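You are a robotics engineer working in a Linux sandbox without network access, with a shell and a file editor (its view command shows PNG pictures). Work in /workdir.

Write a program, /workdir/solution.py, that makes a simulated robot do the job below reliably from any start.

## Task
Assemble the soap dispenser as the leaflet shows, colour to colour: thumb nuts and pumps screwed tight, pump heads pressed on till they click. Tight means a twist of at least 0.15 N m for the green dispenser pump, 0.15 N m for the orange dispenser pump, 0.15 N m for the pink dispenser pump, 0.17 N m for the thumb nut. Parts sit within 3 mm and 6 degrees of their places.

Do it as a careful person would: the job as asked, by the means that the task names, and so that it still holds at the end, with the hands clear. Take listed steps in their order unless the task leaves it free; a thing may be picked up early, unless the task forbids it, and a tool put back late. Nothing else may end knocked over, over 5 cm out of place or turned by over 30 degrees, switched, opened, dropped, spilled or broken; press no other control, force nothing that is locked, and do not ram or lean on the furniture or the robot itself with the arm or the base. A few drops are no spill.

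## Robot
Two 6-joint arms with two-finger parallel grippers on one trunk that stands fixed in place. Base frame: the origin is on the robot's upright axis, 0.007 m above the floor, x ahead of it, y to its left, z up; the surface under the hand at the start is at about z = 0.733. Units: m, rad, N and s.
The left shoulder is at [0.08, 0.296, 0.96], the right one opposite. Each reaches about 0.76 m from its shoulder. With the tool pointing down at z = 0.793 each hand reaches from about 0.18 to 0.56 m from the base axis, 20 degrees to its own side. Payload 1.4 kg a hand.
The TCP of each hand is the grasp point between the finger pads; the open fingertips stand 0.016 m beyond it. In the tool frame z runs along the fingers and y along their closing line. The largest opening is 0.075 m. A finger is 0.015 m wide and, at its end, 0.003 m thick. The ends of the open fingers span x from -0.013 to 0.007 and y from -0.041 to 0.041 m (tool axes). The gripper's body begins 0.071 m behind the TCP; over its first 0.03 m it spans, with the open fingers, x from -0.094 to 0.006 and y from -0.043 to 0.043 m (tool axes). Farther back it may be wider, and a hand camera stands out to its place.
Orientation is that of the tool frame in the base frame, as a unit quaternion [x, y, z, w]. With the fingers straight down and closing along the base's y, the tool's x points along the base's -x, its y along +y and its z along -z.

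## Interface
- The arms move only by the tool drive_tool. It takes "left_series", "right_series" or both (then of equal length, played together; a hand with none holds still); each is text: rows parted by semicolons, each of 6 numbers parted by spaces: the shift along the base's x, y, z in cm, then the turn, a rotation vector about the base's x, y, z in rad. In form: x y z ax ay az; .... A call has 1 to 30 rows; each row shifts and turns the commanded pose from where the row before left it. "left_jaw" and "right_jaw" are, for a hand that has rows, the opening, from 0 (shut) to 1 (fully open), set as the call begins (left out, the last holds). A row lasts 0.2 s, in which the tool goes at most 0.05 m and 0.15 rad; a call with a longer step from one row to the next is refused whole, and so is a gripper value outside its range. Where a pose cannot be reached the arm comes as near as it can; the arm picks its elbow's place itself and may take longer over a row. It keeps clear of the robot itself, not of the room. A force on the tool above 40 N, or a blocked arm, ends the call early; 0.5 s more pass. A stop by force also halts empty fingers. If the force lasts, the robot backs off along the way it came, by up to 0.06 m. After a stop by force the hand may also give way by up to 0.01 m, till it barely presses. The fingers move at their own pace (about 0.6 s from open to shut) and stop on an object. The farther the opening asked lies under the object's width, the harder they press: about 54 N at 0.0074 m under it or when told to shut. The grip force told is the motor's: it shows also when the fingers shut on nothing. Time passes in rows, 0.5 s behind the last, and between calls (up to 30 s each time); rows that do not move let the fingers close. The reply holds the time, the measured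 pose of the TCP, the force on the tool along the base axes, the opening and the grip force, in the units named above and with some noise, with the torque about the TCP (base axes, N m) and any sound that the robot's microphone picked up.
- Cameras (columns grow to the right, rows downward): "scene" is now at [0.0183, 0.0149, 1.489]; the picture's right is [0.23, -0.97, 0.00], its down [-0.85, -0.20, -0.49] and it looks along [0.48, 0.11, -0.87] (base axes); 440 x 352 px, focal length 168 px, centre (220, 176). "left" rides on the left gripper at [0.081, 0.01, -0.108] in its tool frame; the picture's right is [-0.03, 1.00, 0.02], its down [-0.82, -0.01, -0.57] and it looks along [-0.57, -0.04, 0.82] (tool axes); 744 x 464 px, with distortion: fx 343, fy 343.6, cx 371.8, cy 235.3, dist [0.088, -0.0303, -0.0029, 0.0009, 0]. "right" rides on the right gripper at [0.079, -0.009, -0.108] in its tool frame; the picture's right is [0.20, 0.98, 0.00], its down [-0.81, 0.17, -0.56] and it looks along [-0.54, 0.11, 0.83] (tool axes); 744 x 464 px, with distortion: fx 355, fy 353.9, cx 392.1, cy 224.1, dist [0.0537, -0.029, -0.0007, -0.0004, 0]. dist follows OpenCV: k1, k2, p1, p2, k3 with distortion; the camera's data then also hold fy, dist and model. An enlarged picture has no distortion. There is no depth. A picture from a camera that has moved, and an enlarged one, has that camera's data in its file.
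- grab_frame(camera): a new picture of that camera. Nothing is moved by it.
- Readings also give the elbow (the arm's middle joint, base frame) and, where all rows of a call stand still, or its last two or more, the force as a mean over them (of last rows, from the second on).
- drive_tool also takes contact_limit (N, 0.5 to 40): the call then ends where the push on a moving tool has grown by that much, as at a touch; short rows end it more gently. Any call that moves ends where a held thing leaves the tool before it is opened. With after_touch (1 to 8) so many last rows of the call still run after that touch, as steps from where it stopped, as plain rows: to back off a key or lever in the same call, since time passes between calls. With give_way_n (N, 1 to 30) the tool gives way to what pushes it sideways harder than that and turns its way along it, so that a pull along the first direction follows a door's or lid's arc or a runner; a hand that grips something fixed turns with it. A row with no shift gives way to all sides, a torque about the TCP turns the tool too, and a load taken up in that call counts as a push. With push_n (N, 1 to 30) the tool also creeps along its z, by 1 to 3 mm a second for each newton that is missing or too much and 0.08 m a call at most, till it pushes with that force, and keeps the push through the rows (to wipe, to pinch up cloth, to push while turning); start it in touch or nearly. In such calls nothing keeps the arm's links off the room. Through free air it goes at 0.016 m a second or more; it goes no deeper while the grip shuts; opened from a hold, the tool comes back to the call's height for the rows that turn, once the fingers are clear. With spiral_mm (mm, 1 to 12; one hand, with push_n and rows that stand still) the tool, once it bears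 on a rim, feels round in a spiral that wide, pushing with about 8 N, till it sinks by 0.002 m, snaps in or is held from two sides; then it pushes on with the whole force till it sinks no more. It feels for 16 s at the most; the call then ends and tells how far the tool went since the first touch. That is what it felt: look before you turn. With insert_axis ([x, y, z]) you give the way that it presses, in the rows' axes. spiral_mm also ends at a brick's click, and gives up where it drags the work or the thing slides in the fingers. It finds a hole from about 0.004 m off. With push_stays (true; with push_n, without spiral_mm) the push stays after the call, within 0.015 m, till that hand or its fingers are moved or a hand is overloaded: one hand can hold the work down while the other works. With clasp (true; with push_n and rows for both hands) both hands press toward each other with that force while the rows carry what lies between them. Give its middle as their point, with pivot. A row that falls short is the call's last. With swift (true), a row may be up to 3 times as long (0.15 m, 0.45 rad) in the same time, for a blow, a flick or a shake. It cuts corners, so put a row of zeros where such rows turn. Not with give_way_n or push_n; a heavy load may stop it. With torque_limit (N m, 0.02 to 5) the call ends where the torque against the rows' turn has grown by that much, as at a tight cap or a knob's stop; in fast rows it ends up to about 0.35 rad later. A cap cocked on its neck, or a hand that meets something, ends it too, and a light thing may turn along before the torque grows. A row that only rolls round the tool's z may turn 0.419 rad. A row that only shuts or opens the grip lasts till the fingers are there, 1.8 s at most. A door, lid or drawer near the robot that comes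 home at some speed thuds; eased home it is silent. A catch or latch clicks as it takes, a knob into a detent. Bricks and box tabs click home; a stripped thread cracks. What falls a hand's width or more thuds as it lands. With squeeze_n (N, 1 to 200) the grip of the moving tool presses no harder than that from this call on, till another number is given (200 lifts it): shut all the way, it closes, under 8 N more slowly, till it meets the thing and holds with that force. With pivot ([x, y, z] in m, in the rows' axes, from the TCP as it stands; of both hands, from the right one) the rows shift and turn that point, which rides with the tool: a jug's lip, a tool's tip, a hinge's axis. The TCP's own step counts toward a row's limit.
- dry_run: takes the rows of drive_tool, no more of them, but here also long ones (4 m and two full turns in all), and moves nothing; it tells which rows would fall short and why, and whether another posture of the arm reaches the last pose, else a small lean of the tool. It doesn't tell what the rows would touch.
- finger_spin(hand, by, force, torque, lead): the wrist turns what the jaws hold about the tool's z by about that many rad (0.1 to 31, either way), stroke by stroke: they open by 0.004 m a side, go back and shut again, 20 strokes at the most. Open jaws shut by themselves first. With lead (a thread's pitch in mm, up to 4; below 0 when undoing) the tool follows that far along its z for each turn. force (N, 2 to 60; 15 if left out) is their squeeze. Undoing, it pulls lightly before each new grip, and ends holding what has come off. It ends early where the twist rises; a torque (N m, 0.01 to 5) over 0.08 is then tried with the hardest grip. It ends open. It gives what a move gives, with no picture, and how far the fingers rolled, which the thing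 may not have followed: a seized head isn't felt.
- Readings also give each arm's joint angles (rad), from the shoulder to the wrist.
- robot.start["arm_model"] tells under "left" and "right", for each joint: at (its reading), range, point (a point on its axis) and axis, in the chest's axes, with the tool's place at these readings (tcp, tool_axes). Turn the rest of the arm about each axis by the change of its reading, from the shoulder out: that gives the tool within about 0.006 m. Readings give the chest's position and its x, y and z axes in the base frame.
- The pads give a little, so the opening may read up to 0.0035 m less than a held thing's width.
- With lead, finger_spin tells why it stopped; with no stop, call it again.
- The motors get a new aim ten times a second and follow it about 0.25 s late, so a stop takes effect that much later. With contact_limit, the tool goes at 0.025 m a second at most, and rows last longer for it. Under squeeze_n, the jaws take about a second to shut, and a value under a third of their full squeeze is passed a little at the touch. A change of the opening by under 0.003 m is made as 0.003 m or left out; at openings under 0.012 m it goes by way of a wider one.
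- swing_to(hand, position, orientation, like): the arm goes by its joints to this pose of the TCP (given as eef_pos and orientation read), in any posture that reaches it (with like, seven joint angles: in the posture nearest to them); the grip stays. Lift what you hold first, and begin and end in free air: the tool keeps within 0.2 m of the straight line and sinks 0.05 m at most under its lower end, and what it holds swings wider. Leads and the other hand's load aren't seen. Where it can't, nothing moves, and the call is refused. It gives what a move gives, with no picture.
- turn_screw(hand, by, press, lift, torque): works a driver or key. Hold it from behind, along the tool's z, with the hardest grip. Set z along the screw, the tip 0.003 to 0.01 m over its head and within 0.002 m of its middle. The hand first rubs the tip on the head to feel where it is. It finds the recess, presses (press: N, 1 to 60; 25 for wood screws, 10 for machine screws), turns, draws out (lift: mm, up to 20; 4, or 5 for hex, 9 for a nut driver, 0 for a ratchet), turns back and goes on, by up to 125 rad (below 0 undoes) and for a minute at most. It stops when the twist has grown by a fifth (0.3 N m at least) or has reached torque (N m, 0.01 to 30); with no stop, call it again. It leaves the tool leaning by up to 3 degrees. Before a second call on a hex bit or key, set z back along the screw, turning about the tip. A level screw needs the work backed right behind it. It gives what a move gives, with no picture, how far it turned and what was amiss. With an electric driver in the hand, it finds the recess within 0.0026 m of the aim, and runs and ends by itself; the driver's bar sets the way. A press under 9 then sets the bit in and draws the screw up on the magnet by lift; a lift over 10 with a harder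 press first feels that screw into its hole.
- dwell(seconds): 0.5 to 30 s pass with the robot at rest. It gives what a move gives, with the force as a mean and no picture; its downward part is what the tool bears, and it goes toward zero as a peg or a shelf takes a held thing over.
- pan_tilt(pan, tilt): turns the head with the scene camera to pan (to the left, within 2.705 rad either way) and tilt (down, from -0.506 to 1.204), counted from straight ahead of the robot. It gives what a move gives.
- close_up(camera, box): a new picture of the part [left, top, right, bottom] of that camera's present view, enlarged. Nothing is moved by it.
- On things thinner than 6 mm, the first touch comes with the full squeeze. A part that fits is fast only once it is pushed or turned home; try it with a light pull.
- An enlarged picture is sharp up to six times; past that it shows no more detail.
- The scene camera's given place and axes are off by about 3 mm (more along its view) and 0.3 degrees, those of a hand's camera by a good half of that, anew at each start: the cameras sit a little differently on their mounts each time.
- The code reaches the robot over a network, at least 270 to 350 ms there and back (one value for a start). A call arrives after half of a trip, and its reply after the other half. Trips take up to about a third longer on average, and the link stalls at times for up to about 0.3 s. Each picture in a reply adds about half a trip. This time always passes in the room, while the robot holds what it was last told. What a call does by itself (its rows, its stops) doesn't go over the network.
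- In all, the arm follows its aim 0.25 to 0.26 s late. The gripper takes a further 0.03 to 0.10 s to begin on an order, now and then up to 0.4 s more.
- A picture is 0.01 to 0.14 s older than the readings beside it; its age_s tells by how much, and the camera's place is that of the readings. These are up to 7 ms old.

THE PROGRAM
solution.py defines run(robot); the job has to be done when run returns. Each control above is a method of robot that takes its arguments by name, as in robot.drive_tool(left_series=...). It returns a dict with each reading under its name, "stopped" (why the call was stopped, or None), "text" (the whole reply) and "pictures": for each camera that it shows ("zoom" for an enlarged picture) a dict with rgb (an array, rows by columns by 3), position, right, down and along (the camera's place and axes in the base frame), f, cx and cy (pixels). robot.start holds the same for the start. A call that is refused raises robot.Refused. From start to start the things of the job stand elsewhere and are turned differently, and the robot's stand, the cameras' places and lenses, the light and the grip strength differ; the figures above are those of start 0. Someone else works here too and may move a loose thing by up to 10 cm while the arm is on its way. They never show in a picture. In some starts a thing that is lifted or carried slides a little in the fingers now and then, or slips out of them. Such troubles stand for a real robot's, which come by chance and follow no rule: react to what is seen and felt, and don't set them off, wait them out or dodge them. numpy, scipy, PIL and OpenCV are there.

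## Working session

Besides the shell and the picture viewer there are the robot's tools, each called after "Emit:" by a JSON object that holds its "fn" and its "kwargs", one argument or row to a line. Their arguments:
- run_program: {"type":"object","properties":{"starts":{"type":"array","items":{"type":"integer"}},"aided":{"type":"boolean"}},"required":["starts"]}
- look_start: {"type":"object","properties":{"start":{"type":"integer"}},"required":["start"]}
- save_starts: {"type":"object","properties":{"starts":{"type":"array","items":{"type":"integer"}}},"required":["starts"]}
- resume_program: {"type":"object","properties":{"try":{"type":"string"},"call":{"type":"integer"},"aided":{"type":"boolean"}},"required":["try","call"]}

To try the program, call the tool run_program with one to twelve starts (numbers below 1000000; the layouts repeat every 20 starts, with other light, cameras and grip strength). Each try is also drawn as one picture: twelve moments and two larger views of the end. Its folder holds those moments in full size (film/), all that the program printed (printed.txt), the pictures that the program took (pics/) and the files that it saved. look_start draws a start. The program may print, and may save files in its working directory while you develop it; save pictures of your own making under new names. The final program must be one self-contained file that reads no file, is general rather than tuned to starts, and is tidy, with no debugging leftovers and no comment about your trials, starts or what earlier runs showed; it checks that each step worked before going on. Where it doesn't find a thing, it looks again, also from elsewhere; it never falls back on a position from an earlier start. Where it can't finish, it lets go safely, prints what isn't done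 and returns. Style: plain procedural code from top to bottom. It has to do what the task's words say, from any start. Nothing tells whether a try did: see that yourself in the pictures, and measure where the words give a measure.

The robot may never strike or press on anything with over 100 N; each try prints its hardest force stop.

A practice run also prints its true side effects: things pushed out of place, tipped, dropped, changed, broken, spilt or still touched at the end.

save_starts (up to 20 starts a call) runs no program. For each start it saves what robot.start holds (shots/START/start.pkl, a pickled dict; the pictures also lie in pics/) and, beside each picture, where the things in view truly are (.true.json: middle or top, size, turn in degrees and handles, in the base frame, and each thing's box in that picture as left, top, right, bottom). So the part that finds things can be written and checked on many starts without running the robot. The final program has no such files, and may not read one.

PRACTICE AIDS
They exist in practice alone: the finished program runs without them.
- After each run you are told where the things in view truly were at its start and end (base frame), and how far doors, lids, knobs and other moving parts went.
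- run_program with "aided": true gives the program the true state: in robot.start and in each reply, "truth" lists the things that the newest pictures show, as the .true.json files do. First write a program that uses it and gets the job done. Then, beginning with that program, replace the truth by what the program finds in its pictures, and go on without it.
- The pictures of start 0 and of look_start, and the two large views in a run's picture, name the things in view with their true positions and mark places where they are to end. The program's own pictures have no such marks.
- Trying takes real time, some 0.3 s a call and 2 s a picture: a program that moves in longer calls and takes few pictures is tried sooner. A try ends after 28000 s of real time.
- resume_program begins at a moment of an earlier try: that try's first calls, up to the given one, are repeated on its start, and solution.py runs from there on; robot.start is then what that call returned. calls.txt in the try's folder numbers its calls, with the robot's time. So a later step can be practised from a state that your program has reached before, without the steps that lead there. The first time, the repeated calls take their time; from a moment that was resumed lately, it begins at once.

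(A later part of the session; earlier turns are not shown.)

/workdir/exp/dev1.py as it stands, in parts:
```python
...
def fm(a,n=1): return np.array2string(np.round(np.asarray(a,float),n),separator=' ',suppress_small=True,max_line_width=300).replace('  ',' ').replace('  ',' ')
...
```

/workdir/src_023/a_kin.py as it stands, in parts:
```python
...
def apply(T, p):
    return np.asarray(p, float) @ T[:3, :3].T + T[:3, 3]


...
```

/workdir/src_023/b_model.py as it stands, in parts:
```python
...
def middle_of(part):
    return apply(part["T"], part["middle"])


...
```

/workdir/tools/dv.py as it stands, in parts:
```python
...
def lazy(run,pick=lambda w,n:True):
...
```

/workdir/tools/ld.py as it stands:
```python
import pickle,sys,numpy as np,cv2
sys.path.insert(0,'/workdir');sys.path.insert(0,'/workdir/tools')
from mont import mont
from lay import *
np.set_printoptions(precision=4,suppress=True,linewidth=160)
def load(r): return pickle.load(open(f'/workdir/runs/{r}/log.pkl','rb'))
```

View /tmp/a.png

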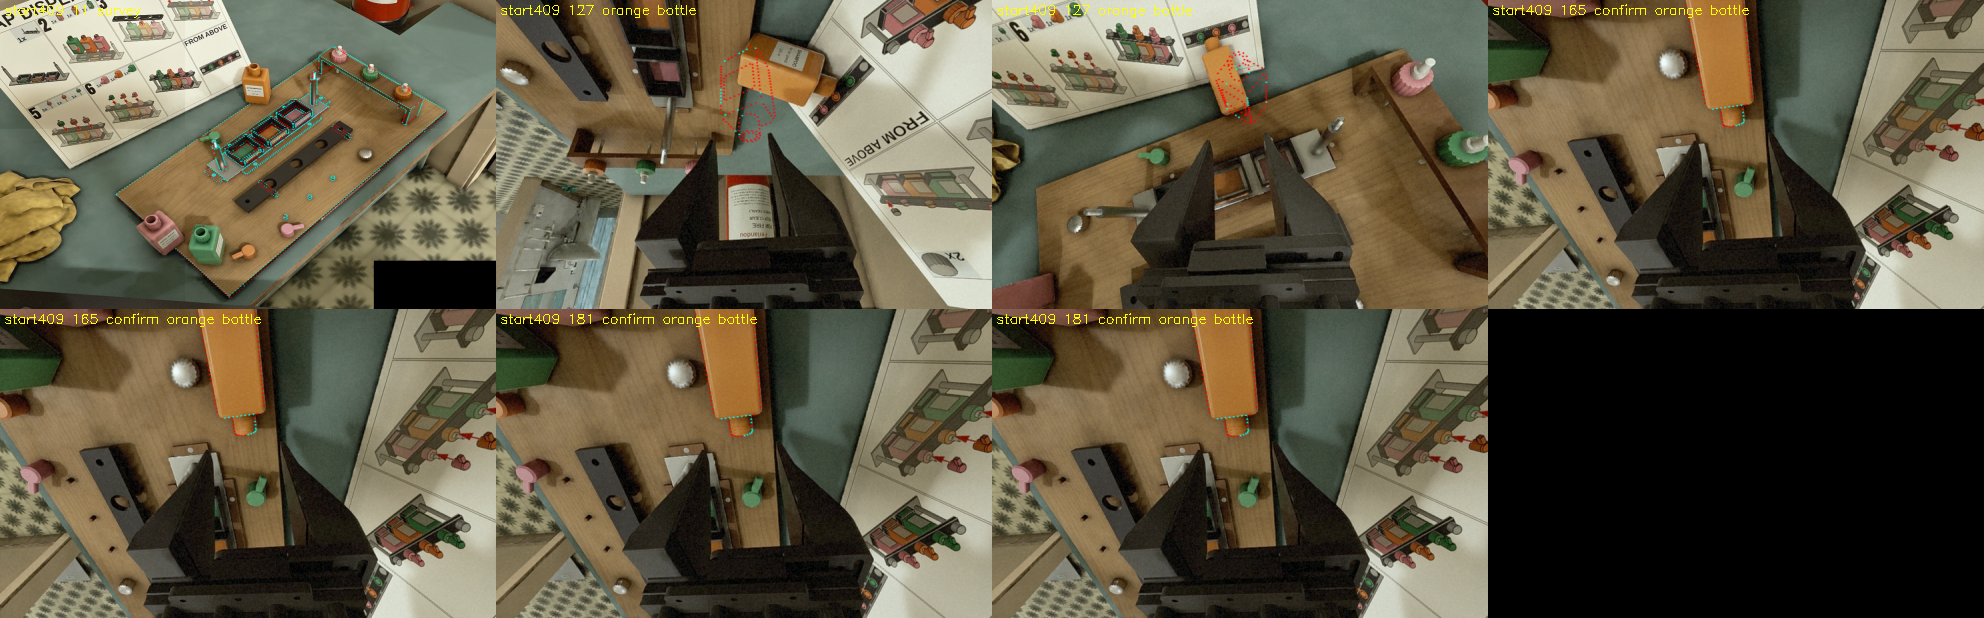

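```bash
cd /workdir/tools && cat tr.sh; python3 - <<'EOF'
from dv import *
last=None
for w,V,W in lazy('023_start409',lambda w,n:n<130):
    t=[t for t in W['truth'] if t['name'].startswith('orange') and 'bottle' in t['name']][0]
    s=fm(apply(W['true'],t['centre'])*1e3,0)+' %d'%t['tilt']
    p=[p for p in W['parts'] if p['name']=='orange bottle'][0]
    m=fm(middle_of(p)*1e3,0) if p['T'] is not None else None
    print(W['n'],w,s,m,p['sure'])
EOF
./tr.sh 023_start409 120 182 'recognised orange b|seen|grip' 190; grep -n -i "thud\|heard" ../runs/023_start409/trace.txt | head
```

```text
#!/bin/bash
# tr.sh run from to pattern
awk -v a=$2 -v b=$3 '$1>=a && $1<=b' /workdir/runs/$1/trace.txt | grep -E "^[0-9]+ [0-9/]+ ($4)" | sed -E 's/ n=[0-9]+//; s/ c=0.00//; s/\[ /[/g; s/ \]/]/g; s/-0\. /0 /g; s/([0-9])\. /\1 /g; s/ yaw / y/g; s/ tilt / t/g; s/^([0-9]+) [0-9/]+/\1/' | cut -c1-${5:-170}
11 survey [58. 93. 49.] 0 [58. 93. 39.] False
37 nut [58. 93. 49.] 0 [58. 93. 39.] False
62 nut [58. 93. 49.] 0 [58. 93. 39.] False
67 confirm nut [58. 93. 49.] 0 [58. 93. 39.] False
70 confirm nut [58. 93. 49.] 0 [58. 93. 39.] False
89 survey [58. 93. 49.] 0 [58. 93. 39.] False
94 nut [58. 93. 49.] 0 [58. 93. 39.] False
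100 confirm nut [58. 93. 49.] 0 [58. 93. 39.] False
103 confirm nut [58. 93. 49.] 0 [58. 93. 39.] False
110 held nut [ 42. 137. 27.] 67 [58. 93. 39.] False
115 held nut [ 42. 137. 27.] 67 [58. 93. 39.] False
127 orange bottle [ 42. 137. 27.] 67 [58. 93. 39.] False
127 recognised orange bottle (20) 1.13 0.39 [48.1 137.7 19.6] y-92 t75.8 | 0.98 0.32 [45.2 138.8 21.5] y-89 t69.2 TRUE [41.5 135.1 26.6] y86 t67
131 recognised orange bottle (20) 1.20 0.48 [43.7 136.1 21.3] y-89 t75.7 | 0.92 0.33 [48.2 140.1 17.2] y-177 t88.4 TRUE [41.5 135.1 26.6] y86 t67
131 recognised orange bottle (1) 1.56 0.73 [42.6 135.7 26.7] y-93 t67.7 TRUE [41.5 135.1 26.6] y86 t67
135 seen orange bottle f=0.86 s=0.59 c=0.74 [1.2 2.1 -0.9][1.6 -1.4 0.8] at [42.9 137.3 26.5] y-95 t66.3 TRUE [41.5 135.1 26.6] y86 t67
138 seen orange bottle f=0.84 s=0.51 c=0.14 [0 0.2 0.1][0.2 0.2 0.3] at [42.7 137.4 26.8] y-94 t66.1 TRUE [41.5 135.1 26.6] y86 t67
143 grip 36.9 37.98
162 recognised orange bottle (13) 1.61 0.52 [-206.8 63.6 22.7] y-2 t90.0 | 1.16 0.38 [-226.7 63.5 22.7] y171 t90.0 TRUE [-206.3 63.7 21.7] y-97 t90
162 recognised orange bottle (1) 1.61 0.54 [-206.9 63.4 22.8] y1 t90.4 TRUE [-206.3 63.7 21.7] y-97 t90
165 seen orange bottle f=0.24 s=0.11 c=0.94 [-0.2 -0.6 -0.][0 0 -0.1] at [-207 62.8 22.7] y-2 t90.0 TRUE [-206.3 63.7 21.7] y-97 t90
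174 recognised orange bottle (5) 1.65 0.60 [-207.1 63.6 22.7] y-8 t90.0 | 1.31 0.52 [-204.3 71.8 10.4] y-68 t90.0 TRUE [-206.3 63.7 21.7] y-97 t90
178 recognised orange bottle (13) 1.61 0.52 [-206.8 63.7 22.7] y-14 t90.0 | 1.17 0.35 [-226.5 63.6 22.7] y-111 t90.0 TRUE [-206.3 63.7 21.7] y-97 t90
178 recognised orange bottle (1) 1.61 0.52 [-206.8 63.7 22.8] y-25 t90.3 TRUE [-206.3 63.7 21.7] y-97 t90
181 seen orange bottle f=0.23 s=0.10 c=0.97 [-0.1 0 -0.][0 0 -0.7] at [-206.9 63.1 22.7] y-11 t90.0 TRUE [-206.3 63.7 21.7] y-97 t90
763:1067 1894/4832 SAID heard: snap
805:1116 1966/5001 SAID heard: snap
840:1156 2024/5175 SAID heard: snap
```

```bash
cd /workdir/tools && ./tr.sh 023_start409 0 100 'recognised orange b' 190; cat ../src/c_vis.py
```

```text
11 recognised orange bottle (15) 1.71 0.71 [57.5 92.5 49.] y125 t0.0 | 1.57 0.74 [61.9 98.2 41.1] y125 t0.6 TRUE [57.3 92.1 48.3] y125 t0
11 recognised orange bottle (16) 1.71 0.71 [57.5 92.5 49.] y125 t0.0 | 1.57 0.74 [61.9 98.2 41.1] y125 t0.6 TRUE [57.3 92.1 48.3] y125 t0
89 recognised orange bottle (11) 1.71 0.73 [57.4 92.5 49.] y125 t0.0 | 1.56 0.73 [61.8 98.2 41.1] y125 t0.6 TRUE [57.3 92.1 48.3] y125 t0


# ---------------------------------------------------------------- seeing

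OPPONENT = np.array([[0.58, 0.58, 0.58], [1.4, -1.4, 0], [0.6, 0.6, -1.2]])
# What hides a pixel: nothing, a finger (things may yet show in front of it), or the rest of the robot.
CLEAR, FINGER, COVERED = range(3)


def project(view, X):
    d = (X - view["T"][:3, 3]) @ view["T"][:3, :3]
    return d[..., :2] / np.maximum(d[..., 2:], 1e-3) * view["f"] + view["c"], d[..., 2]


def rays(view, uv):
    """Directions through pixels, scaled so that their multiples are depths."""
    d = (np.asarray(uv, float) - view["c"]) / view["f"]
    return np.concatenate([d, np.ones(d.shape[:-1] + (1,))], -1) @ view["T"][:3, :3].T


def crossings(shape, origin, d):
    """Where each ray enters and leaves each solid, and the axis of the face that it enters by."""
    d = np.where(np.abs(d) < 1e-7, 1e-7, d).astype(np.float32)
    o, half = (origin - shape[:, 2:5]).astype(np.float32), shape[:, 5:8].astype(np.float32)
    middle = [-o[:, k] / d[:, k, None] for k in range(3)]
    reach = [half[:, k] / np.abs(d[:, k, None]) for k in range(3)]
    curved = shape[:, 0] != BOX
    flat = (d[:, :2] ** 2).sum(1)[:, None]
    aside = d[:, :1] * o[curved, 1] - d[:, 1:2] * o[curved, 0]
    inside = half[curved, 0] ** 2 - aside ** 2 / flat
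    for k in (0, 1):
        middle[k][:, curved] = -(d[:, :2] @ o[curved, :2].T) / flat
        reach[k][:, curved] = np.where(inside > 0, np.sqrt(np.abs(inside) / flat), -1)
    near = [m - r for m, r in zip(middle, reach)]
    enter = np.maximum(np.maximum(near[0], near[1]), near[2])
    leave = np.minimum(np.minimum(middle[0] + reach[0], middle[1] + reach[1]), middle[2] + reach[2])
    return enter, leave, np.where(enter == near[2], 2, enter == near[1])


def cast(bodies, view, uv):
    """Depth, body index, paint and face of what each pixel should show; face % 4 is its normal's axis, or 3 in a bore."""
    directions, n = rays(view, uv), len(uv)
    depth, owner = np.full(n, 9.0), np.full(n, -1)
    paint, face = np.zeros(n, int), np.zeros(n, int)
    for i, body in enumerate(bodies):
        shape = body["shape"]
        origin, d = apply(inv(body["T"]), view["T"][:3, 3]), directions @ body["T"][:3, :3]
        radius = np.linalg.norm(np.abs(shape[:, 2:5]) + shape[:, 5:8], axis=1).max()
        near = np.flatnonzero(origin @ origin - (d @ origin) ** 2 / (d * d).sum(1) < radius ** 2)
        if not len(near):
            continue
        enter, leave, side = crossings(shape, origin, d[near])
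        for h in np.flatnonzero(shape[:, 0] == HOLE):
            bored = (enter > enter[:, h, None] - 1e-5) & (enter < leave[:, h, None]) & (shape[:, 0] != HOLE)
            enter, side = np.where(bored, leave[:, h, None] + 1e-5, enter), np.where(bored, 3, side)
        enter = np.where((enter < leave) & (enter > 0.01) & (shape[:, 0] != HOLE), enter, 9)
        first, rows = enter.argmin(1), np.arange(len(near))
        won = enter[rows, first] < depth[near]
        at = near[won]
        depth[at], owner[at] = enter[rows, first][won], i
        met, side = shape[first[won]], side[rows, first][won]
        paint[at], face[at] = met[:, 1], side + 4 * (side == 2) * np.round(1000 * (met[:, 4] + met[:, 7]))
    return depth, owner, paint, face


def contour(shape, eye, step):
    """Points along a shape's edges seen from the eye: sharp place, rounded place, tangent and kind of solid."""
    sharp, tangent, first, second, rounding, kinds = [], [], [], [], [], []

    def add(points, along, a, b, r):
        sharp.append(points)
        kinds.extend([kind] * len(points))
        for pile, value in ((tangent, along), (first, a), (second, b), (rounding, r)):
            pile.append(np.broadcast_to(value, points.shape))

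    def ticks(half):
        n = int(np.clip(2 * half / step, 1, 20 + 300 * half))
        return ((np.arange(n) + 0.5) / n * 2 - 1)[:, None] * half

    E = np.eye(3)
    for kind, paint, *numbers in shape:
        middle, half, r = np.array(numbers[:3]), np.array(numbers[3:6]), numbers[6]
        if paint == DESK:
            continue
        thin = half < 0.0003
        toward = np.sign(eye - middle)
        if kind == BOX:
            for k in np.flatnonzero(~thin):
                a, b = (k + 1) % 3, (k + 2) % 3
                line = middle + ticks(half[k] - r) * E[k]
                for sa, sb in ((1, 1), (1, -1), (-1, 1)):
                    if not (sa < 0 and thin[a] or sb < 0 and thin[b]):
                        na, nb = E[a] * sa * toward[a], E[b] * sb * toward[b]
                        add(line + (na + nb) * half, E[k], na, nb, r)
            continue
        angle = np.linspace(0, 2 * np.pi, int(np.clip(2 * np.pi * half[0] / step, 10, 90)), endpoint=False)
        out = np.stack([np.cos(angle), np.sin(angle), 0 * angle], 1)
        for s in (1,) if kind == DOME else (toward[2],) if thin[2] else (1, -1):
            add(middle + (out + s * UP) * half, out[:, [1, 0, 2]] * [-1, 1, 0], out, s * UP, r)
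        away = np.hypot(*(eye - middle)[:2])
        if kind == ROD and away > half[0] and not thin[2]:
            for s in (1, -1):
                a = np.arctan2(eye[1] - middle[1], eye[0] - middle[0]) + s * np.arccos(half[0] / away)
                out = np.array([np.cos(a), np.sin(a), 0])
                add(middle + out * half + ticks(half[2] - r) * UP, UP, out, out, 0.0)
    sharp, tangent, first, second, rounding = map(np.concatenate, (sharp, tangent, first, second, rounding))
    fa, fb = (((eye - sharp) * n).sum(1, keepdims=True) for n in (first, second))
    out = unit(np.where(fa * fb < 0, first * np.abs(fb) + second * np.abs(fa), first + second))
    return sharp, sharp + rounding * (out - first - second), tangent, np.array(kinds)


def in_sight(view, uv, behind=CLEAR):
    h, w = view["rgb"].shape[:2]
    ok = (uv[:, 0] > 3) & (uv[:, 0] < w - 4) & (uv[:, 1] > 3) & (uv[:, 1] < h - 4)
    at = np.clip(uv, 0, [w - 1, h - 1]).astype(int)
    return ok & (view["hidden"][at[:, 1], at[:, 0]] <= behind)


def past_fingers(view, X):
    """Whether the lines of sight to points miss the fingers, whose faces are given in the camera's frame."""
    local, free = apply(inv(view["T"]), X), np.ones(len(X), bool)
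    for faces in view["fingers"]:
        rate = local @ faces[:, :3].T + 1e-12
        share = -faces[:, 3] / rate
        free &= np.where(rate < 0, share, 0).max(1) > np.minimum(np.where(rate > 0, share, 1).min(1), 1)
    return free


def expected_edges(view, bodies, wanted, spacing=5):
    """Visible edge points of the wanted bodies, with the paints to either side of them."""
    piles = []
    for i in wanted:
        T = bodies[i]["T"]
        eye = apply(inv(T), view["T"][:3, 3])
        sharp, local, tangent, kind = contour(bodies[i]["shape"], eye, spacing * np.linalg.norm(eye) / view["f"])
        piles.append((apply(T, sharp), tangent @ T[:3, :3].T, local, np.full(len(local), i), kind))
    sharp, tangent, local, owner, kind = (np.concatenate(p) for p in zip(*piles))
    uv, depth = project(view, sharp)
    keep = in_sight(view, uv, FINGER) & past_fingers(view, sharp) & (depth > 0.03)
    sharp, tangent, local, owner, kind, uv, depth = (a[keep] for a in (sharp, tangent, local, owner, kind, uv, depth))
    normal = unit(project(view, sharp + 1e-4 * tangent)[0] - uv)[:, ::-1] * [-1, 1]
    sides = np.r_[uv - 1.2 * normal, uv + 1.2 * normal, uv]
    seen, who, paint, face = (a.reshape(3, -1) for a in cast(bodies + WORLD["screens"], view, sides))
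    differs = (paint[0] != paint[1]) | (face[0] != face[1]) | (np.abs(seen[0] - seen[1]) > 0.008)
    keep = np.where(kind == DOME, who[0] != who[1], differs) & (seen[2] > depth - 0.0008)
    return {"local": local[keep], "owner": owner[keep], "normal": normal[keep], "paints": paint[:2, keep].T}


def placed(edges, bodies):
    T = np.array([b["T"] for b in bodies])[edges["owner"]]
    return np.einsum("nij,nj->ni", T[:, :3, :3], edges["local"]) + T[:, :3, 3]


def profiles(view, edges, uv, reach):
    """How much the picture looks like each expected edge, at whole pixels along its normal."""
    n = edges["normal"]
    line = (uv[:, None] + np.arange(-reach - 1, reach + 2)[:, None] * n[:, None]).astype(np.float32)
    along = (n[:, None, ::-1] * [-1.5, 1.5]).astype(np.float32)
    strip = sum(cv2.remap(view["soft"], line + s * along, None, cv2.INTER_LINEAR, borderMode=cv2.BORDER_REPLICATE)
                for s in (-1, 0, 1)) / 3
    step = strip[:, 2:] - strip[:, :-2]
    seen = step / (cv2.blur(strip, (7, 1))[:, 1:-1] + 10) @ OPPONENT.T
    a, b = edges["paints"].T
    strength, agree = np.linalg.norm(seen, axis=2), 0
    for light, trust in ((1, 1), (0.5, 0.7), (0.2, 0.5)):
        paints = np.log(np.r_[PAINT[:GREEN], light * PAINT[GREEN:]] + 10)
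        wanted = unit((paints[b] - paints[a]) @ OPPONENT.T)
        agree = np.maximum(agree, trust * np.clip((seen * wanted[:, None]).sum(2) / (strength + 1e-6) + 0.15, 0, 1) ** 2)
    unsure = (a == b) | np.isin(a, (ANY, CHROME)) | np.isin(b, (ANY, CHROME))
    score = np.where(unsure[:, None], 0.6, agree) * strength ** 2 / (strength ** 2 + 0.2 ** 2)
    return score.astype(np.float32), np.linalg.norm(step, axis=2)


def candidates(score, slope, count=3):
    """Sub-pixel offsets and scores of the best few steps in each profile."""
    a, b, c = slope[:, :-2], slope[:, 1:-1], slope[:, 2:]
    worth = np.where((b >= a) & (b > c), score[:, 1:-1] * np.sqrt(b / (b.max(1, keepdims=True) + 1e-6)), 0)
    offset = np.arange(b.shape[1]) - (b.shape[1] - 1) / 2 + np.clip((a - c) / np.minimum(2 * (a - 2 * b + c), -1e-6), -1, 1)
    best = np.argsort(-worth, axis=1)[:, :count]
    return np.take_along_axis(offset, best, 1), np.take_along_axis(worth, best, 1)


def spread(shift, turn):
    """Square root of the covariance of a nudge, from its deviations in m and in degrees."""
    return np.diag(np.r_[np.broadcast_to(shift, 3), np.radians(np.broadcast_to(turn, 3))])


def edge_rates(view, edges, X, pivot):
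    """Pixels that each edge moves along its normal for a nudge of its body about the pivot."""
    uv, depth = project(view, X)
    n = edges["normal"]
    g = np.c_[n * view["f"], -(n * (uv - view["c"])).sum(1)] / depth[:, None] @ view["T"][:3, :3].T
    return np.c_[g, np.cross(X - pivot, g)]


def search(score, rates, start, width):
    """The most likely step, in deviations, by repeated sampling of the edge profiles."""
    rng = np.random.default_rng(0)
    pick = rng.permutation(len(score))[:450]
    score, rates = score[pick], rates[pick].astype(np.float32)
    reach = (score.shape[1] - 1) // 2
    rows = np.arange(len(score)) * score.shape[1]
    mean, cover = np.zeros(len(start)), np.eye(len(start)) * width ** 2
    for _ in range(9):
        blur = np.clip(0.22 * np.sqrt(np.median(((rates @ cover) * rates).sum(1))), 0.8, 6)
        table = cv2.GaussianBlur(cv2.dilate(score, np.ones((1, 2 * int(blur) + 1))), (0, 1), blur)
        table[:, [0, -1]] = table.mean()
        steps = rng.multivariate_normal(mean, cover, 700).astype(np.float32)
        at = np.clip(steps @ rates.T + reach + 0.5, 0, 2 * reach).astype(int)
        merit = table.ravel()[rows + at].mean(1) - 0.002 * ((steps + start) ** 2).sum(1)
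        best = steps[np.argsort(-merit)[:25]]
        mean, cover = best[:10].mean(0), 0.9 * np.cov(best.T) + 0.1 * cover
    return mean


def align(views, bodies, wanted, moving, pivot, root, coarse=1.0):
    """Nudge the moving things (bodies or a view) until the wanted bodies' edges lie on the pictured ones.

    Returns the mean edge score, the share of edges found and the remaining covariance of the nudge."""
    begun = [m["T"] for m in moving]
    sign = -1 if "rgb" in moving[0] else 1
    state = np.zeros(root.shape[1])
    result = {"score": 0.0, "found": 0.0, "count": 0, "cover": root @ root.T, "far": 0.0}
    for width in [w * coarse for w in (1.3, 0.4) if coarse] + [0, 0]:
        sets = []
        for view in views:
            edges = expected_edges(view, bodies, wanted, 9 if width and len(wanted) > 1 else 4)
            if len(edges["owner"]) >= 6:
                X = placed(edges, bodies)
                sets.append((view, edges, project(view, X)[0], sign * edge_rates(view, edges, X, pivot) @ root))
        if not sets:
            return result
        rates = np.concatenate([s[3] for s in sets])
        reach = int(np.clip(2.5 * width * np.median(np.linalg.norm(rates, axis=1)), 6, 70))
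        score, slope = (np.concatenate(p) for p in zip(*(profiles(*s[:3], reach) for s in sets)))
        if width:
            step = search(score, rates, state, width)
        else:
            offsets, worth = candidates(score, slope)
            step, rows = np.zeros(len(state)), np.arange(len(score))
            for scale in (3, 2.2, 1.6, 1.2, 1, 1):
                likely = worth / (1 + ((offsets - (rates @ step)[:, None]) / scale) ** 2) ** 2
                best = likely.argmax(1)
                weight = likely[rows, best] / (0.5 + len(rows) / 150)
                H = rates.T @ (rates * weight[:, None]) + np.eye(len(state))
                step = np.linalg.solve(H, rates.T @ (weight * offsets[rows, best]) - state)
            result = {"score": likely.max(1).mean(), "found": (likely.max(1) > 0.08).mean(), "count": len(rows),
                      "cover": root @ np.linalg.inv(H) @ root.T, "far": np.linalg.norm(state + step)}
        state = state + step
        move = nudged(pose(pivot), root @ state) @ pose(-pivot)
        for m, T in zip(moving, begun):
            m["T"] = move @ T
    return result


def softened(rgb):
    return cv2.GaussianBlur(rgb.astype(np.float32), (0, 0), 0.8)


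def view_of(picture):
    axes = np.stack([picture["right"], picture["down"], picture["along"]], 1)
    rgb = np.asarray(picture["rgb"])
    return {"rgb": rgb, "soft": softened(rgb), "f": picture["f"], "fingers": [],
            "c": np.array([picture["cx"], picture["cy"]]) - 0.5, "hidden": np.zeros(rgb.shape[:2], np.uint8),
            "T": pose(picture["position"], Rotation.from_matrix(axes).as_matrix())}
```

```bash
cd /workdir && cat src/d_arm.py
```

```text
# ---------------------------------------------------------------- where the hands truly are

# Per arm, six each: joint offsets, sag per N m, the foot's nudge, the camera's nudge, passing joint errors and
# the foot's nudge at full stretch. Last: the scale.
ERRORS = {"left": slice(0, 36), "right": slice(36, 72)}
PASSING = np.radians([0.06, 0.05, 0.05, 0.06, 0.06, 0.06])
ARM_DOUBT = np.r_[np.radians([0.8, 0.8, 1, 3, 2.5, 3]), np.radians([0.001, 0.03, 0.05, 0.12, 0.25, 0.001]),
                  0.013, 0.01, 0.007, np.radians([0.45, 0.45, 0.5]), 0.0025, 0.0018, 0.003, np.radians([0.2] * 3),
                  PASSING, 0.005, 0.004, 0.005, np.radians([0.4, 0.7, 1.4])]
ARM_GUESS = np.r_[np.zeros(6), np.radians([0, 0.035, 0.02, 0.33, 0.5, 0]), 0, 0, 0, 0, -0.011, 0, np.zeros(18)]
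PLAY = np.radians([0.13, 0.03, 0.0, 0.02, 0.10, 0.03])
FRICTION = np.array([0.007, 0.013, 0.011, 0.011, 0.009, 0.006])
STIFFNESS = np.array([80.0, 80, 80, 10, 10, 10])
FULL_OPENING = 0.075
CALIBRATION = {}
ARM = {"left": {}, "right": {}}


def weight_torques(hand, q):
    places, axes, T = chain(hand, q)
    middles = [places[..., 1:3, :].mean(-2), places[..., 2:4, :].mean(-2), places[..., 3:5, :].mean(-2), places[..., 4, :],
               T[..., :3, 3] + T[..., :3, :3] @ [-0.04, 0, -0.09]]
    torques = np.zeros(np.shape(q))
    for link, (mass, middle) in enumerate(zip((1.3, 1.0, 0.45, 0.4, 0.75), middles), 2):
        lever = middle[..., None, :] - places[..., :link, :]
        torques[..., :link] += (np.cross(lever, -9.81 * mass * UP) * axes[..., :link, :]).sum(-1)
    return torques


def joint_errors(hand, q, x):
    e = x[ERRORS[hand]]
    return e[:6] + e[6:12] * weight_torques(hand, q) + e[24:30]


def mounting(hand, q, x):
    """The base frame as an arm has it. The robot's own correction of it fades as the arm stretches."""
    e, foot = x[ERRORS[hand]], pose(ARM_BASE[hand])
    corrected, plain = (WORLD["base"] @ nudged(foot, d) @ inv(foot) for d in (e[12:18], e[30:]))
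    shift, half_bend = e[12:15] - e[30:33], np.maximum(q[..., 2] + 1.33, 0.2) / 2
    lean = q[..., 1] + half_bend
    outward = (shift[0] * np.cos(q[..., 0]) + shift[1] * np.sin(q[..., 0])) * np.sin(lean) + shift[2] * np.cos(lean)
    share = np.minimum(0.035 * np.sin(half_bend) / (np.abs(outward) + 1e-9), 1)
    return plain + share[..., None, None] * (corrected - plain)


def rescaled(T, factor):
    """Poses moved away from the head camera, whose pictures leave the kit's distance open."""
    T = np.array(T)
    T[..., :3, 3] = WORLD["eye"][:3, 3] + (T[..., :3, 3] - WORLD["eye"][:3, 3]) * factor
    return T


def true_tool(hand, q, x=None):
    x = CALIBRATION["x"] if x is None else x
    q = q + joint_errors(hand, q, x)
    return rescaled(mounting(hand, q, x) @ fk(hand, q), 1 + x[-1])


def solve(hand, T):
    """Motor angles that truly bring the tool to world poses, and their room to the limits."""
    x = CALIBRATION["x"]
    q, T = np.zeros(6), rescaled(T, 1 / (1 + x[-1]))
    for _ in range(5):
        q, room = ik(hand, np.linalg.solve(mounting(hand, q, x), T))
    q = q - joint_errors(hand, q, x)
    return q, np.minimum(room + 0.02, np.minimum(q - JOINT_LOW, JOINT_HIGH - q).min(-1))


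def joints(hand):
    """The motors' angles, with the gears' play and what the links yield when the hand bears on something."""
    arm = ARM[hand]
    ahead = arm.get("aim", arm["q"]) - arm["q"] - arm["bias"]
    return arm["q"] + arm["play"] - ARM_GUESS[6:12] * STIFFNESS * (ahead - np.clip(ahead, -1.5 * FRICTION, 1.5 * FRICTION))


def tool(hand):
    return true_tool(hand, joints(hand))


def true_camera(hand, x):
    mount = nudged(ARM[hand]["mount"], x[ERRORS[hand]][18:24])
    return true_tool(hand, joints(hand), x) @ pose(mount[:3, 3] * (1 + x[-1]), mount[:3, :3])


def take_readings(reply):
    for hand, arm in ARM.items():
        q = (np.delete(reply[hand + "_joint angles"], 2) - JOINT_ZERO) * JOINT_SIGN[hand]
        T = pose(reply[hand + "_eef_pos"], Rotation.from_quat(reply[hand + "_orientation"]).as_matrix())
        weights = np.array([6, 6, 6, 1, 1, 1])
        A = np.r_[jacobian(hand, q) * weights[:, None], np.eye(6)]
        q = q + np.linalg.lstsq(A, np.r_[gap(fk(hand, q), T) * weights, np.zeros(6)], rcond=None)[0]
        moved = q - arm.get("q", q)
        arm.update(q=q, moved=moved, play=np.clip(arm["play"] - moved, -PLAY, PLAY), travel=arm["travel"] + np.abs(moved),
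                   opening=reply[hand + "_opening"], wrench=np.r_[reply[hand + "_ft_force"], reply[hand + "_moment"]])
        carry(hand)
        if arm["held"] is not None and arm["held"]["kind"] == "head" and ("snap" in reply["text"] or "click" in reply["text"]):
            arm["held"]["clicked"] = True


def carry(hand):
    part = ARM[hand]["held"]
    if part is not None:
        part["T"] = tool(hand) @ part["in_hand"]


def wake(robot):
    CALIBRATION.update(x=np.r_[ARM_GUESS, ARM_GUESS, 0.0], cover=np.diag(np.r_[ARM_DOUBT, ARM_DOUBT, 0.015] ** 2))
    for arm in ARM.values():
        arm.clear()
        arm.update(play=np.zeros(6), travel=np.zeros(6), held=None, watched=None, bias=np.zeros(6), trips=0)
    take_readings(robot.start)
    for hand, arm in ARM.items():
        arm.update(aim=arm["q"], jaw=FULL_OPENING, frame=robot.start["pictures"][hand]["rgb"].shape[1::-1],
                   lens=view_of(robot.start["pictures"][hand]))
        arm["mount"] = inv(fk(hand, arm["q"])) @ arm["lens"]["T"]


def hide_hand(view, hand):
    """Mark what a hand's fingers and palm may hide in a view."""
    T, half = tool(hand), 500 * ARM[hand]["opening"] - 0.3
    sections = [[[x, y, z] for x in (8, back) for y in (half, half + thick)]
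                for z, back, thick in ((18, -7, 5), (0, -21, 9), (-20, -39, 17), (-42, -72, 30), (-70, -96, 33))]
    palm = [[x, y, z] for x in (8, -96) for y in (-60, 60) for z in (-57, -85)]
    pieces = [np.concatenate(sections[i:i + 3]) * [1, side, 1] for i in (0, 2) for side in (1, -1)] + [np.array(palm)]
    for corners, mark in zip(pieces, [FINGER] * 4 + [COVERED]):
        X = apply(T, corners / 1000)
        uv, depth = project(view, X)
        if depth.min() > 0.005 or depth.max() > 0.1 and np.linalg.norm(view["T"][:3, 3] - T[:3, 3]) < 0.15:
            cv2.fillConvexPoly(view["hidden"], cv2.convexHull(np.clip(uv, -2e4, 2e4).astype(np.int32)), mark)
            view["fingers"].append(ConvexHull(apply(inv(view["T"]), X)).equations)


def hide_arms(view, hands, skipped=0):
    for hand in hands:
        points, radii = arm_balls(hand, joints(hand)[None], ARM[hand]["opening"])
        upper_arm = np.linspace(apply(WORLD["base"], ARM_BASE[hand]), points[0, -1], 6)
        for uv, depth, radius in zip(*project(view, np.r_[points[0, skipped:], upper_arm]), np.r_[radii[skipped:], [0.05] * 6]):
            if depth > 0.1:
                cv2.circle(view["hidden"], uv.astype(int).tolist(), int(view["f"] * (radius + 0.005) / depth), COVERED, -1)


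def zoom_box(frame, middle, zoom):
    half = np.array(frame) / zoom / 2
    middle = np.clip(middle, half, frame - half)
    return [float(v) for v in np.r_[middle - half, middle + half]]


def hand_picture(robot, hand, at=None, zoom=1.0):
    arm, T = ARM[hand], true_camera(hand, CALIBRATION["x"])
    middle = np.zeros(2) if at is None else project(dict(arm["lens"], T=T), at)[0]
    reply = robot.close_up(camera=hand, box=zoom_box(arm["frame"], middle, zoom))
    view = view_of(reply["pictures"]["zoom"])
    view["T"] = T
    hide_hand(view, other_hand(hand))
    hide_hand(view, hand)
    hide_arms(view, [other_hand(hand)], 2 * len(FINGER_BALLS))
    return view


def locate_hand(robot, hand, doubtful=None):
    """Take a picture, find the hand camera's true pose from it and improve the arm's calibration."""
    arm, x, cover = ARM[hand], CALIBRATION["x"], CALIBRATION["cover"]
    passing = np.arange(len(x))[ERRORS[hand]][24:30]
    kept = np.ones(len(x))
    kept[passing] = np.exp(-arm["travel"] / 0.15 - 0.15)
    x, cover = x * kept, cover * np.outer(kept, kept)
    cover[passing, passing] += (1 - kept[passing] ** 2) * PASSING ** 2
    CALIBRATION.update(x=x, cover=cover)
    arm["travel"] = np.zeros(6)
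    carry(hand)
    view = hand_picture(robot, hand)
    expected = view["T"]
    J = np.zeros((6, len(x)))
    for i in np.r_[ERRORS[hand], len(x) - 1]:
        J[:, i] = gap(expected, true_camera(hand, x + 1e-5 * np.eye(len(x))[i])) / 1e-5
    steady = [i for i, b in enumerate(bodies()) if b is not doubtful and b is not arm["held"] and b["landmark"]]
    for least, share in ((60, 0.42), (200, 0.55)):
        view["T"], prior = expected, 1.5 * J @ cover @ J.T + spread(0.001, 0.25) ** 2
        fit = align([view], bodies(), steady, [view], expected[:3, 3], np.linalg.cholesky(prior))
        view["located"] = fit["count"] > least and fit["found"] > share and fit["far"] < 6
        trace("locate", hand, fit, gap(expected, view["T"]))
        if view["located"]:
            known = np.linalg.inv(fit["cover"])
            gained = known - np.linalg.inv(prior)
            blunt = np.linalg.inv(np.eye(6) + gained @ spread(0.00012, 0.03) ** 2)
            cover = np.linalg.inv(np.linalg.inv(cover) + J.T @ blunt @ gained @ J)
            CALIBRATION.update(x=x + cover @ J.T @ blunt @ known @ gap(expected, view["T"]), cover=(cover + cover.T) / 2)
            break
        cover = cover + np.diag(np.bincount(passing, (10 * PASSING) ** 2, len(x)))
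    view["T"] = true_camera(hand, CALIBRATION["x"])
    carry(hand)
    return view


# ---------------------------------------------------------------- keeping clear

def finger_balls():
    balls = []
    for z in (14.5, 10, 4, -3, -12, -22, -35, -52):
        radius = min(2.5 + 0.27 * (16 - z) + 0.0022 * (16 - z) ** 2, 28) / 2
        back = np.interp(-z, (-16, 0, 20, 37, 50), (-4, -19, -35, -55, -95)) + radius
        balls += [[x, radius, z, radius] for x in np.linspace(back, 6.5 - radius, 4)]
    return np.array(balls) / 1000


DECK_EDGE = 0.164
TRUNK = np.array([box(ANY, (-0.2, DECK_EDGE), (-0.5, 0.5), (0.805, 0.85)), rod(ANY, 0, 0, (0, 1.6), 0.06)]
                 + [rod(ANY, *ARM_BASE[h][:2], (0.84, 1.1), 0.058) for h in HANDS])
FINGER_BALLS = finger_balls()
PALM_BALLS = np.array([[x, y, -73, 15] for x in (-81, -57, -32, -8) for y in (-30, 0, 30)] + [[-82, 0, -95, 18]]
                      + [[-44, 0, z, 32] for z in (-100, -125, -150, -172)]) / 1000


def hand_balls(hand, opening):
    """Balls (x, y, z, radius) that fill the hand and its camera, in the tool frame."""
    mount = ARM[hand]["mount"]
    case = mount[:3, 3] - 0.02 * mount[:3, 2]
    stalk = np.c_[np.linspace([-0.01, 0, case[2]], case, 8), [0.007] * 7 + [0.019]]
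    finger = FINGER_BALLS + [0, opening / 2, 0, 0]
    return np.r_[finger, finger * [1, -1, 1, 1], PALM_BALLS, stalk]


def part_balls(part):
    """Balls that fill a part, in its own frame."""
    balls = []
    for kind, _, *numbers in part["shape"]:
        middle, half = np.array(numbers[:3]), np.array(numbers[3:6])
        radius = min(half.min(), 0.012)
        if kind != HOLE and radius > 0.001:
            counts = np.ceil(half / max(radius, 0.007) - 0.01).astype(int)
            grid = np.meshgrid(*[np.linspace(radius - h, h - radius, n) for h, n in zip(half, counts)])
            balls += [[*(middle + p), radius] for p in np.stack(grid, -1).reshape(-1, 3)]
    return np.array(balls)


def arm_balls(hand, q, opening, load=None):
    """World places (batch, ball, 3) and radii of the balls that fill an arm and its load."""
    own = hand_balls(hand, opening)
    if load is not None:
        extra = part_balls(load)
        own = np.r_[own, np.c_[apply(load["in_hand"], extra[:, :3]), extra[:, 3]]]
    x = CALIBRATION["x"]
    q = q + joint_errors(hand, q, x)
    (places, axes, T), foot = chain(hand, q), mounting(hand, q, x)
    limbs = [places[:, 4] + 0.055 * axes[:, 4], places[:, 3:5].mean(1) + 0.03 * axes[:, 4]]
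    limbs += [places[:, 3] + (places[:, 2] - places[:, 3]) * t for t in np.linspace(0, 1, 6)]
    points = np.concatenate([own[:, :3] @ T[:, :3, :3].transpose(0, 2, 1) + T[:, None, :3, 3], np.stack(limbs, 1)], 1)
    eye = WORLD["eye"][:3, 3]
    points = points @ foot[:, :3, :3].transpose(0, 2, 1) + foot[:, None, :3, 3]
    return eye + (points - eye) * (1 + x[-1]), np.r_[own[:, 3], 0.042, 0.042, [0.05] * 6]


def furniture():
    """Coarse solids of the board's fittings, the desk, the walls, the leaflet and the robot's own deck."""
    rows = [box(ANY, span(0, 289), (-204, 94), (-40, 0)), box(ANY, span(0, 148), span(0, 41), (0, FLOOR_Z)),
            box(ANY, span(0, 93), span(0, 23), (0, 23.5)), box(ANY, (200, 240), (-170, 60), (45.5, RACK_Z)),
            box(ANY, (200, 240), (-170, -162), (0, RACK_Z)), box(ANY, (200, 240), (52, 60), (0, RACK_Z))]
    rows += [rod(ANY, x, -160, (0, 7), 3.1) for x in (-120, -60, 0)]
    for s in (-1, 1):
        rows += [rod(ANY, s * POST_X, 0, (0, SHOULDER_Z), 6), rod(ANY, s * POST_X, 0, (0, STUD_Z), 3),
                 box(ANY, span(s * 97, 2.6), (-117, -73), (0, 12))]
    room = np.array([box(ANY, (-0.7, 0.7), (-0.24, 0.7), (-0.3, kit(DESK_Z))), box(ANY, (-1.2, -0.6), (0.03, 1), (-1, 2)),
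                     box(ANY, (-0.7, -0.39), (0.01, 1), (-1, 0.04)), box(ANY, (0.58, 1), (-0.3, 1), (-1, 2)),
                     box(ANY, (0.42, 1), (0.02, 1), (-1, 2))])
    return [{"T": np.eye(4), "shape": solids(rows)}, {"T": np.eye(4), "shape": room}] + WORLD["screens"]


def distances(things, points, radii, enough=0.03):
    """The least gap between each set of balls and the things, counted up to enough."""
    flat = points.reshape(-1, 3).T.astype(np.float32, order="C")
    radii = np.broadcast_to(radii, points.shape[:-1]).ravel().astype(np.float32)
    least = np.full(len(radii), enough, np.float32)
    low, high = (flat - radii).min(1, initial=9) - enough, (flat + radii).max(1, initial=-9) + enough
    for thing in things:
        shape, T = thing["shape"].astype(np.float32), thing["T"].astype(np.float32)
        middle, half = apply(T, shape[:, 2:5]), shape[:, 5:8] @ np.abs(T[:3, :3]).T
        close = ((middle + half > low) & (middle - half < high)).all(1)
        for i in np.flatnonzero(close & (shape[:, 0] != HOLE) & (shape[:, 5:7].min(1) > 0.001)):
            near = np.flatnonzero(flat[2] - radii < middle[i, 2] + half[i, 2] + enough)
            x, y, z = np.abs(T[:3, :3].T @ (flat[:, near] - middle[i, :, None].astype(np.float32)))
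            hx, hy, hz = shape[i, 5:8]
            a, b = (x - hx, y - hy) if shape[i, 0] == BOX else (np.hypot(x, y) - hx, -1)
            outside = np.sqrt(np.maximum(a, 0) ** 2 + np.maximum(b, 0) ** 2 + np.maximum(z - hz, 0) ** 2)
            inside = np.minimum(np.maximum(np.maximum(a, b), z - hz), 0)
            least[near] = np.minimum(least[near], outside + inside - radii[near])
    return least.reshape(points.shape[:-1]).min(-1)


def obstacles(*ignored):
    """All that the arms keep clear of; a missing part counts where it was last seen."""
    parts = [p for p in WORLD["parts"] if not any(p is other for other in ignored)]
    return furniture() + [p for p in parts if p["T"] is not None] + [
        dict(p, T=p["last"]) for p in parts if p["T"] is None and p["last"] is not None and p["last"][2, 3] < 0.02]


def other_hand(hand):
    return HANDS[hand == "left"]


def trunk_room(hand, q):
    """The gap to the trunk as the robot's own guard reckons it, from the motors' angles."""
    balls, T = hand_balls(hand, FULL_OPENING), fk(hand, q)
    balls = balls[(balls[:, 3] > 0.012) | (balls[:, 2] > 0.012)]
    points = balls[:, :3] @ T[:, :3, :3].transpose(0, 2, 1) + T[:, None, :3, 3]
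    return distances([{"T": np.eye(4), "shape": TRUNK}], points, balls[:, 3] + 0.008)


def clearance(hand, q, things):
    """Free room round the arm and its load at each set of joint angles, the other arm included."""
    arm, other = ARM[hand], other_hand(hand)
    points, radii = arm_balls(hand, q, max(arm["opening"], arm["jaw"]), arm["held"])
    theirs, their_radii = arm_balls(other, joints(other)[None], ARM[other]["opening"])
    between = np.linalg.norm(points[:, ::-3, None] - theirs[0, ::-3], axis=-1) - radii[::-3, None] - their_radii[::-3]
    return np.min([distances(things, points, radii), between.min((1, 2)) - 0.02, trunk_room(hand, q)], 0)


LEVERS = np.array([0.55, 0.55, 0.4, 0.25, 0.2, 0.15])
WAYS_UP = unit(list(itertools.product(range(-2, 3), range(-2, 3), (0.7, 2))))


def leeway(hand, poses, opening, things, load=None):
    """The least gap at each tool pose: to the things, to the trunk and, scaled down, to the end of the arm's reach."""
    q, room = solve(hand, poses)
    return np.min([(room + 0.02) / 20, trunk_room(hand, q), distances(things, *arm_balls(hand, q, opening, load))], 0)


def stepped_clear(hand, T, step, opening):
    """A tool pose moved by a step, which is turned aside as far as the hand and its load need to get past things."""
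    load, ways = ARM[hand]["held"], np.r_[[unit(step)], WAYS_UP]
    gaps = [leeway(hand, shifted([T] * len(ways), ways * reach), opening, obstacles(load), load)
            for reach in np.linspace(0.007, 0.035, 5)]
    return shifted(T, np.linalg.norm(step) * ways[np.argmax(np.minimum(gaps, 0.002).sum(0) + 0.01 * ways @ ways[0])])


def find_route(hand, goal, berth):
    """Joint waypoints to the goal that give everything this berth, except near the ends; or None."""
    start, things = joints(hand), obstacles(ARM[hand]["held"])
    ends = clearance(hand, np.array([start, goal]), things) - 0.002

    def length(a, b):
        return np.linalg.norm((a - b) * LEVERS, axis=-1)

    def free(a, b):
        q = np.linspace(a, b, int(length(a, b) / 0.012) + 2)
        wanted = np.minimum((ends + 6 * berth * np.c_[length(q, start), length(q, goal)]).min(1), berth)
        return (clearance(hand, q, things) >= wanted).all()

    def raised(q):
        T = true_tool(hand, q)
        inward = unit((apply(WORLD["base"], ARM_BASE[hand]) - T[:3, 3]) * [1, 1, 0])
        found, room = solve(hand, np.array([shifted(T, UP * up + inward * back) for up in (0.04, 0.08, 0.13, 0.19)
                                            for back in (0, 0.04, 0.09)]))
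        return [p for p in found[room > 0.03] if free(q, p)]

    if free(start, goal):
        return [goal]
    outs, ins = [start] + raised(start), [goal] + raised(goal)
    pairs = sorted(((a, b) for a in outs for b in ins), key=lambda p: length(start, p[0]) + length(*p) + length(p[1], goal))
    for a, b in pairs[:25] + pairs[25::4]:
        if free(a, b):
            return [a, b, goal]
    rng = np.random.default_rng(1)
    for attempt in range(150):
        a, b = outs[rng.integers(len(outs))], ins[rng.integers(len(ins))]
        via = a + (b - a) * rng.uniform(size=6)
        via[1:4] += (np.array([0.1, 0.0, 1.1]) - via[1:4]) * rng.uniform(0.2, 1) + rng.normal(size=3) * attempt / 500
        via = np.clip(via, JOINT_LOW + 0.05, JOINT_HIGH - 0.05)
        if free(a, via) and free(via, b):
            return [a, via, b, goal]
    return None


# ---------------------------------------------------------------- moving

def restate_aims(robot):
    """A stop resets both hands' commanded poses, from which all rows count; set them anew."""
    for hand, arm in ARM.items():
        T = fk(hand, arm["aim"])
        try:
            take_readings(robot.swing_to(hand=hand, position=T[:3, 3].tolist(),
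                                         orientation=Rotation.from_matrix(T[:3, :3]).as_quat().tolist(),
                                         like=np.insert(arm["aim"] * JOINT_SIGN[hand] + JOINT_ZERO, 2, 0).tolist()))
        except robot.Refused as refusal:
            trace("refused", hand, refusal)
            arm["aim"] = arm["q"]


def drive(robot, hand, aims, jaw=None, limit="reach", **options):
    """Send the motors through these joint aims, a row or more for each.

    False if the arm's reach or the named limit (force or torque) ended the move; any other stop is an error."""
    arm, rows = ARM[hand], []
    for aim in aims:
        aim = np.clip(aim, np.maximum(JOINT_LOW, [-9, -9, -1.2, -9, -9, -9]) + 0.005, JOINT_HIGH - 0.005)
        count = 1
        while True:
            poses = fk(hand, np.linspace(arm["aim"], aim, count + 1))
            steps = np.array([gap(a, b) for a, b in zip(poses, poses[1:])])
            excess = max(np.linalg.norm(steps[:, :3], axis=1).max() / 0.035, np.linalg.norm(steps[:, 3:], axis=1).max() / 0.145,
                         np.abs(aim - arm["aim"]).max() / count / 0.2) / (2.5 if options.get("swift") else 1)
            if excess <= 1:
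                break
            count = max(count + 1, int(count * excess))
        rows += ["%.4f %.4f %.4f %.6f %.6f %.6f" % (*(s[:3] * 100), *s[3:]) for s in steps]
        arm["aim"] = aim
    if jaw is not None:
        arm["jaw"] = float(np.clip(jaw, 0, FULL_OPENING))
        options[hand + "_jaw"] = arm["jaw"] / FULL_OPENING
    for first in range(0, len(rows), 30):
        reply = robot.drive_tool(**{hand + "_series": ";".join(rows[first:first + 30])}, **options)
        take_readings(reply)
        arm["stop"] = str(reply["stopped"])
        trace("drive", hand, reply)
        if reply["stopped"] or "out of reach" in reply["text"]:
            arm["aim"], stop = arm["q"], arm["stop"]
            if "left the tool" in stop and arm["held"] is not None:
                arm["held"].update(T=None, last=arm["held"]["T"])
                arm["held"] = None
            restate_aims(robot)
            require(not reply["stopped"] or limit in stop, stop)
            return False
    return True


def led(hand, path):
    """Aims that take the joints along a path in spite of their friction and play."""
    aims, last = [], joints(hand)
    ahead = np.clip(ARM[hand]["aim"] - last - ARM[hand]["bias"], -0.5 * FRICTION, 0.5 * FRICTION)
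    for q in path:
        moves = np.abs(q - last) * LEVERS > 0.0003
        ahead, last = np.where(moves, np.sign(q - last) * FRICTION, ahead), np.where(moves, q, last)
        aims.append(last + ahead + ARM[hand]["bias"])
    return aims


def settle(robot, hand, T, tolerance=0.0007, points=None, upright=0.4):
    """Ease the tool to a pose close by; the miss is judged at world points that ride with it."""
    arm = ARM[hand]
    points = T[None, :3, 3] if points is None else np.atleast_2d(points)
    way = np.zeros(6)

    def misses(q):
        now = true_tool(hand, q)
        off = (apply(now @ inv(T), points) - points) * [1, 1, upright]
        return np.r_[off.ravel() / np.sqrt(len(points)), 0.03 * gap(T, now)[3:]]

    for attempt in range(8):
        miss = misses(joints(hand))
        if np.linalg.norm(miss) < tolerance * (1 + attempt / 8):
            break
        rates = np.array([misses(joints(hand) + 1e-4 * e) - miss for e in np.eye(6)]).T / 1e-4
        options = []
        for chosen in itertools.product((0, 1), repeat=6):
            A = rates * chosen
            step = np.linalg.solve(A.T @ A + 0.02 ** 2 * np.eye(6), -A.T @ miss)
            options.append((np.linalg.norm(miss + A @ step) + 0.0003 * LEVERS @ chosen, step))
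        step = min(options[1:], key=lambda option: option[0])[1]
        ahead = arm["aim"] - joints(hand) - arm["bias"]
        fresh = np.maximum(np.minimum(ahead * np.sign(step), 1.3 * FRICTION), 0.8 * FRICTION) * np.sign(step)
        ahead = np.where(step * way > 0, ahead, np.where(step != 0, fresh, np.clip(ahead, -0.5 * FRICTION, 0.5 * FRICTION)))
        way = np.sign(step)
        drive(robot, hand, [joints(hand) + arm["bias"] + ahead + step])
    trace("settle", hand, attempt, np.linalg.norm(misses(joints(hand))))
    return np.linalg.norm(misses(joints(hand)))


def straight(A, B, step):
    d = gap(A, B)
    count = int(max(np.linalg.norm(d[:3]) / step, np.linalg.norm(d[3:]) / 0.1)) + 1
    return np.array([nudged(A, d * (i + 1) / count) for i in range(count)])


def slide(robot, hand, T, step=0.008, jaw=None):
    """Move the tool in a straight line, or as far along it as the arm reaches."""
    path, room = solve(hand, straight(tool(hand), T, step))
    path = path[np.minimum.accumulate(room) > -0.1]
    return len(path) > 0 and drive(robot, hand, led(hand, path), jaw)


def travel(robot, hand, goal):
    """Take the arm to these joint angles through free air."""
    arm, route = ARM[hand], find_route(hand, goal, 0.02) or find_route(hand, goal, 0.007)
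    if route is None:
        return False
    arm["watched"] = None
    for q in route:
        if np.abs(q - joints(hand)).max() > 0.004:
            ease = min(0.5, 0.008 / np.linalg.norm((q - joints(hand)) * LEVERS))
            path = [joints(hand) + (q - joints(hand)) * t for t in (ease, 1 - ease, 1)]
            if not drive(robot, hand, led(hand, path)):
                return False
            arm["trips"] += 1
            arm["bias"] += np.clip(q - joints(hand), -0.02, 0.02) * (np.abs(arm["moved"]) > 0.02) / min(arm["trips"] + 2, 10)
    return True


def set_jaw(robot, hand, opening, **options):
    drive(robot, hand, [ARM[hand]["aim"]], opening, **options)


def strain(hand, q, force=(0, 0, 0), torque=(0, 0, 0)):
    """How far the aims have to lie beyond the joints for the tool to exert this world force and torque."""
    R = WORLD["base"][:3, :3]
    return jacobian(hand, q).T @ np.r_[R.T @ force, R.T @ torque] / STIFFNESS


def rest_posture(hand):
    """The folded posture in which an arm is least in the head camera's and the other arm's way."""
    side, eye = 1 if hand == "left" else -1, WORLD["eye"][:3, 3]
    q = np.array([[side * turn, back, fold, 1.3, 0, 0] for turn in np.arange(0, 0.85, 0.05) for back in (-0.5, -0.4, -0.3)
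                  for fold in (0.1, 0.25, 0.4)])
    points, radii = arm_balls(hand, q, FULL_OPENING)
    room = np.minimum(distances(furniture(), points, radii, 0.045), (points[..., 2] - radii).min(1) - 0.09)
    shadow = eye + (points - eye) * eye[2] / (eye[2] - points[..., 2:])
    covered = np.array([points, shadow])[..., :2]
    intrusion = (np.minimum(covered - WORK_AREA[0], WORK_AREA[1] - covered).min(3) + radii).max((0, 2))
    return q[np.argmin(np.maximum(intrusion, 0) - 6 * room + 0.02 * np.abs(q[:, :2]).sum(1))]


def park(robot, hand):
    goal = ARM[hand]["rest"]
    return np.abs(goal - joints(hand)).max() < 0.15 or travel(robot, hand, goal)


def calibrate(robot, hand):
    """Look at the holder from several postures till the arm's errors are known."""
    rng = np.random.default_rng(2)
    n = 1500
    q = rng.uniform([-1.2, -0.3, -0.7, 0.2, -0.8, -1.8], [1.2, 1.0, 0.8, 1.45, 0.8, 1.8], (n, 6))
    camera = true_tool(hand, q) @ ARM[hand]["mount"]
    sight = np.einsum("nji,nj->ni", camera[:, :3, :3], [0, -0.04, 0] - camera[:, :3, 3])
    q = q[(np.abs(sight[:, 0]) < 0.5 * sight[:, 2]) & (np.abs(sight[:, 1] / sight[:, 2] + 0.2) < 0.25) & (sight[:, 2] < 0.45)]
    q = q[distances(obstacles(), *arm_balls(hand, q, FULL_OPENING), 0.06) > 0.055]
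    q = q[(true_tool(hand, q)[:, 2, 3] > 0.16) & (clearance(hand, q, []) > 0.025)]
    visited = [joints(hand)]
    located = 0
    while located < 5 and len(visited) < 10 and len(q):
        visited.append(q[np.linalg.norm(q[:, None] - np.array(visited), axis=2).min(1).argmax()])
        if travel(robot, hand, visited[-1]):
            located += locate_hand(robot, hand)["located"]
    return located >= 3
```

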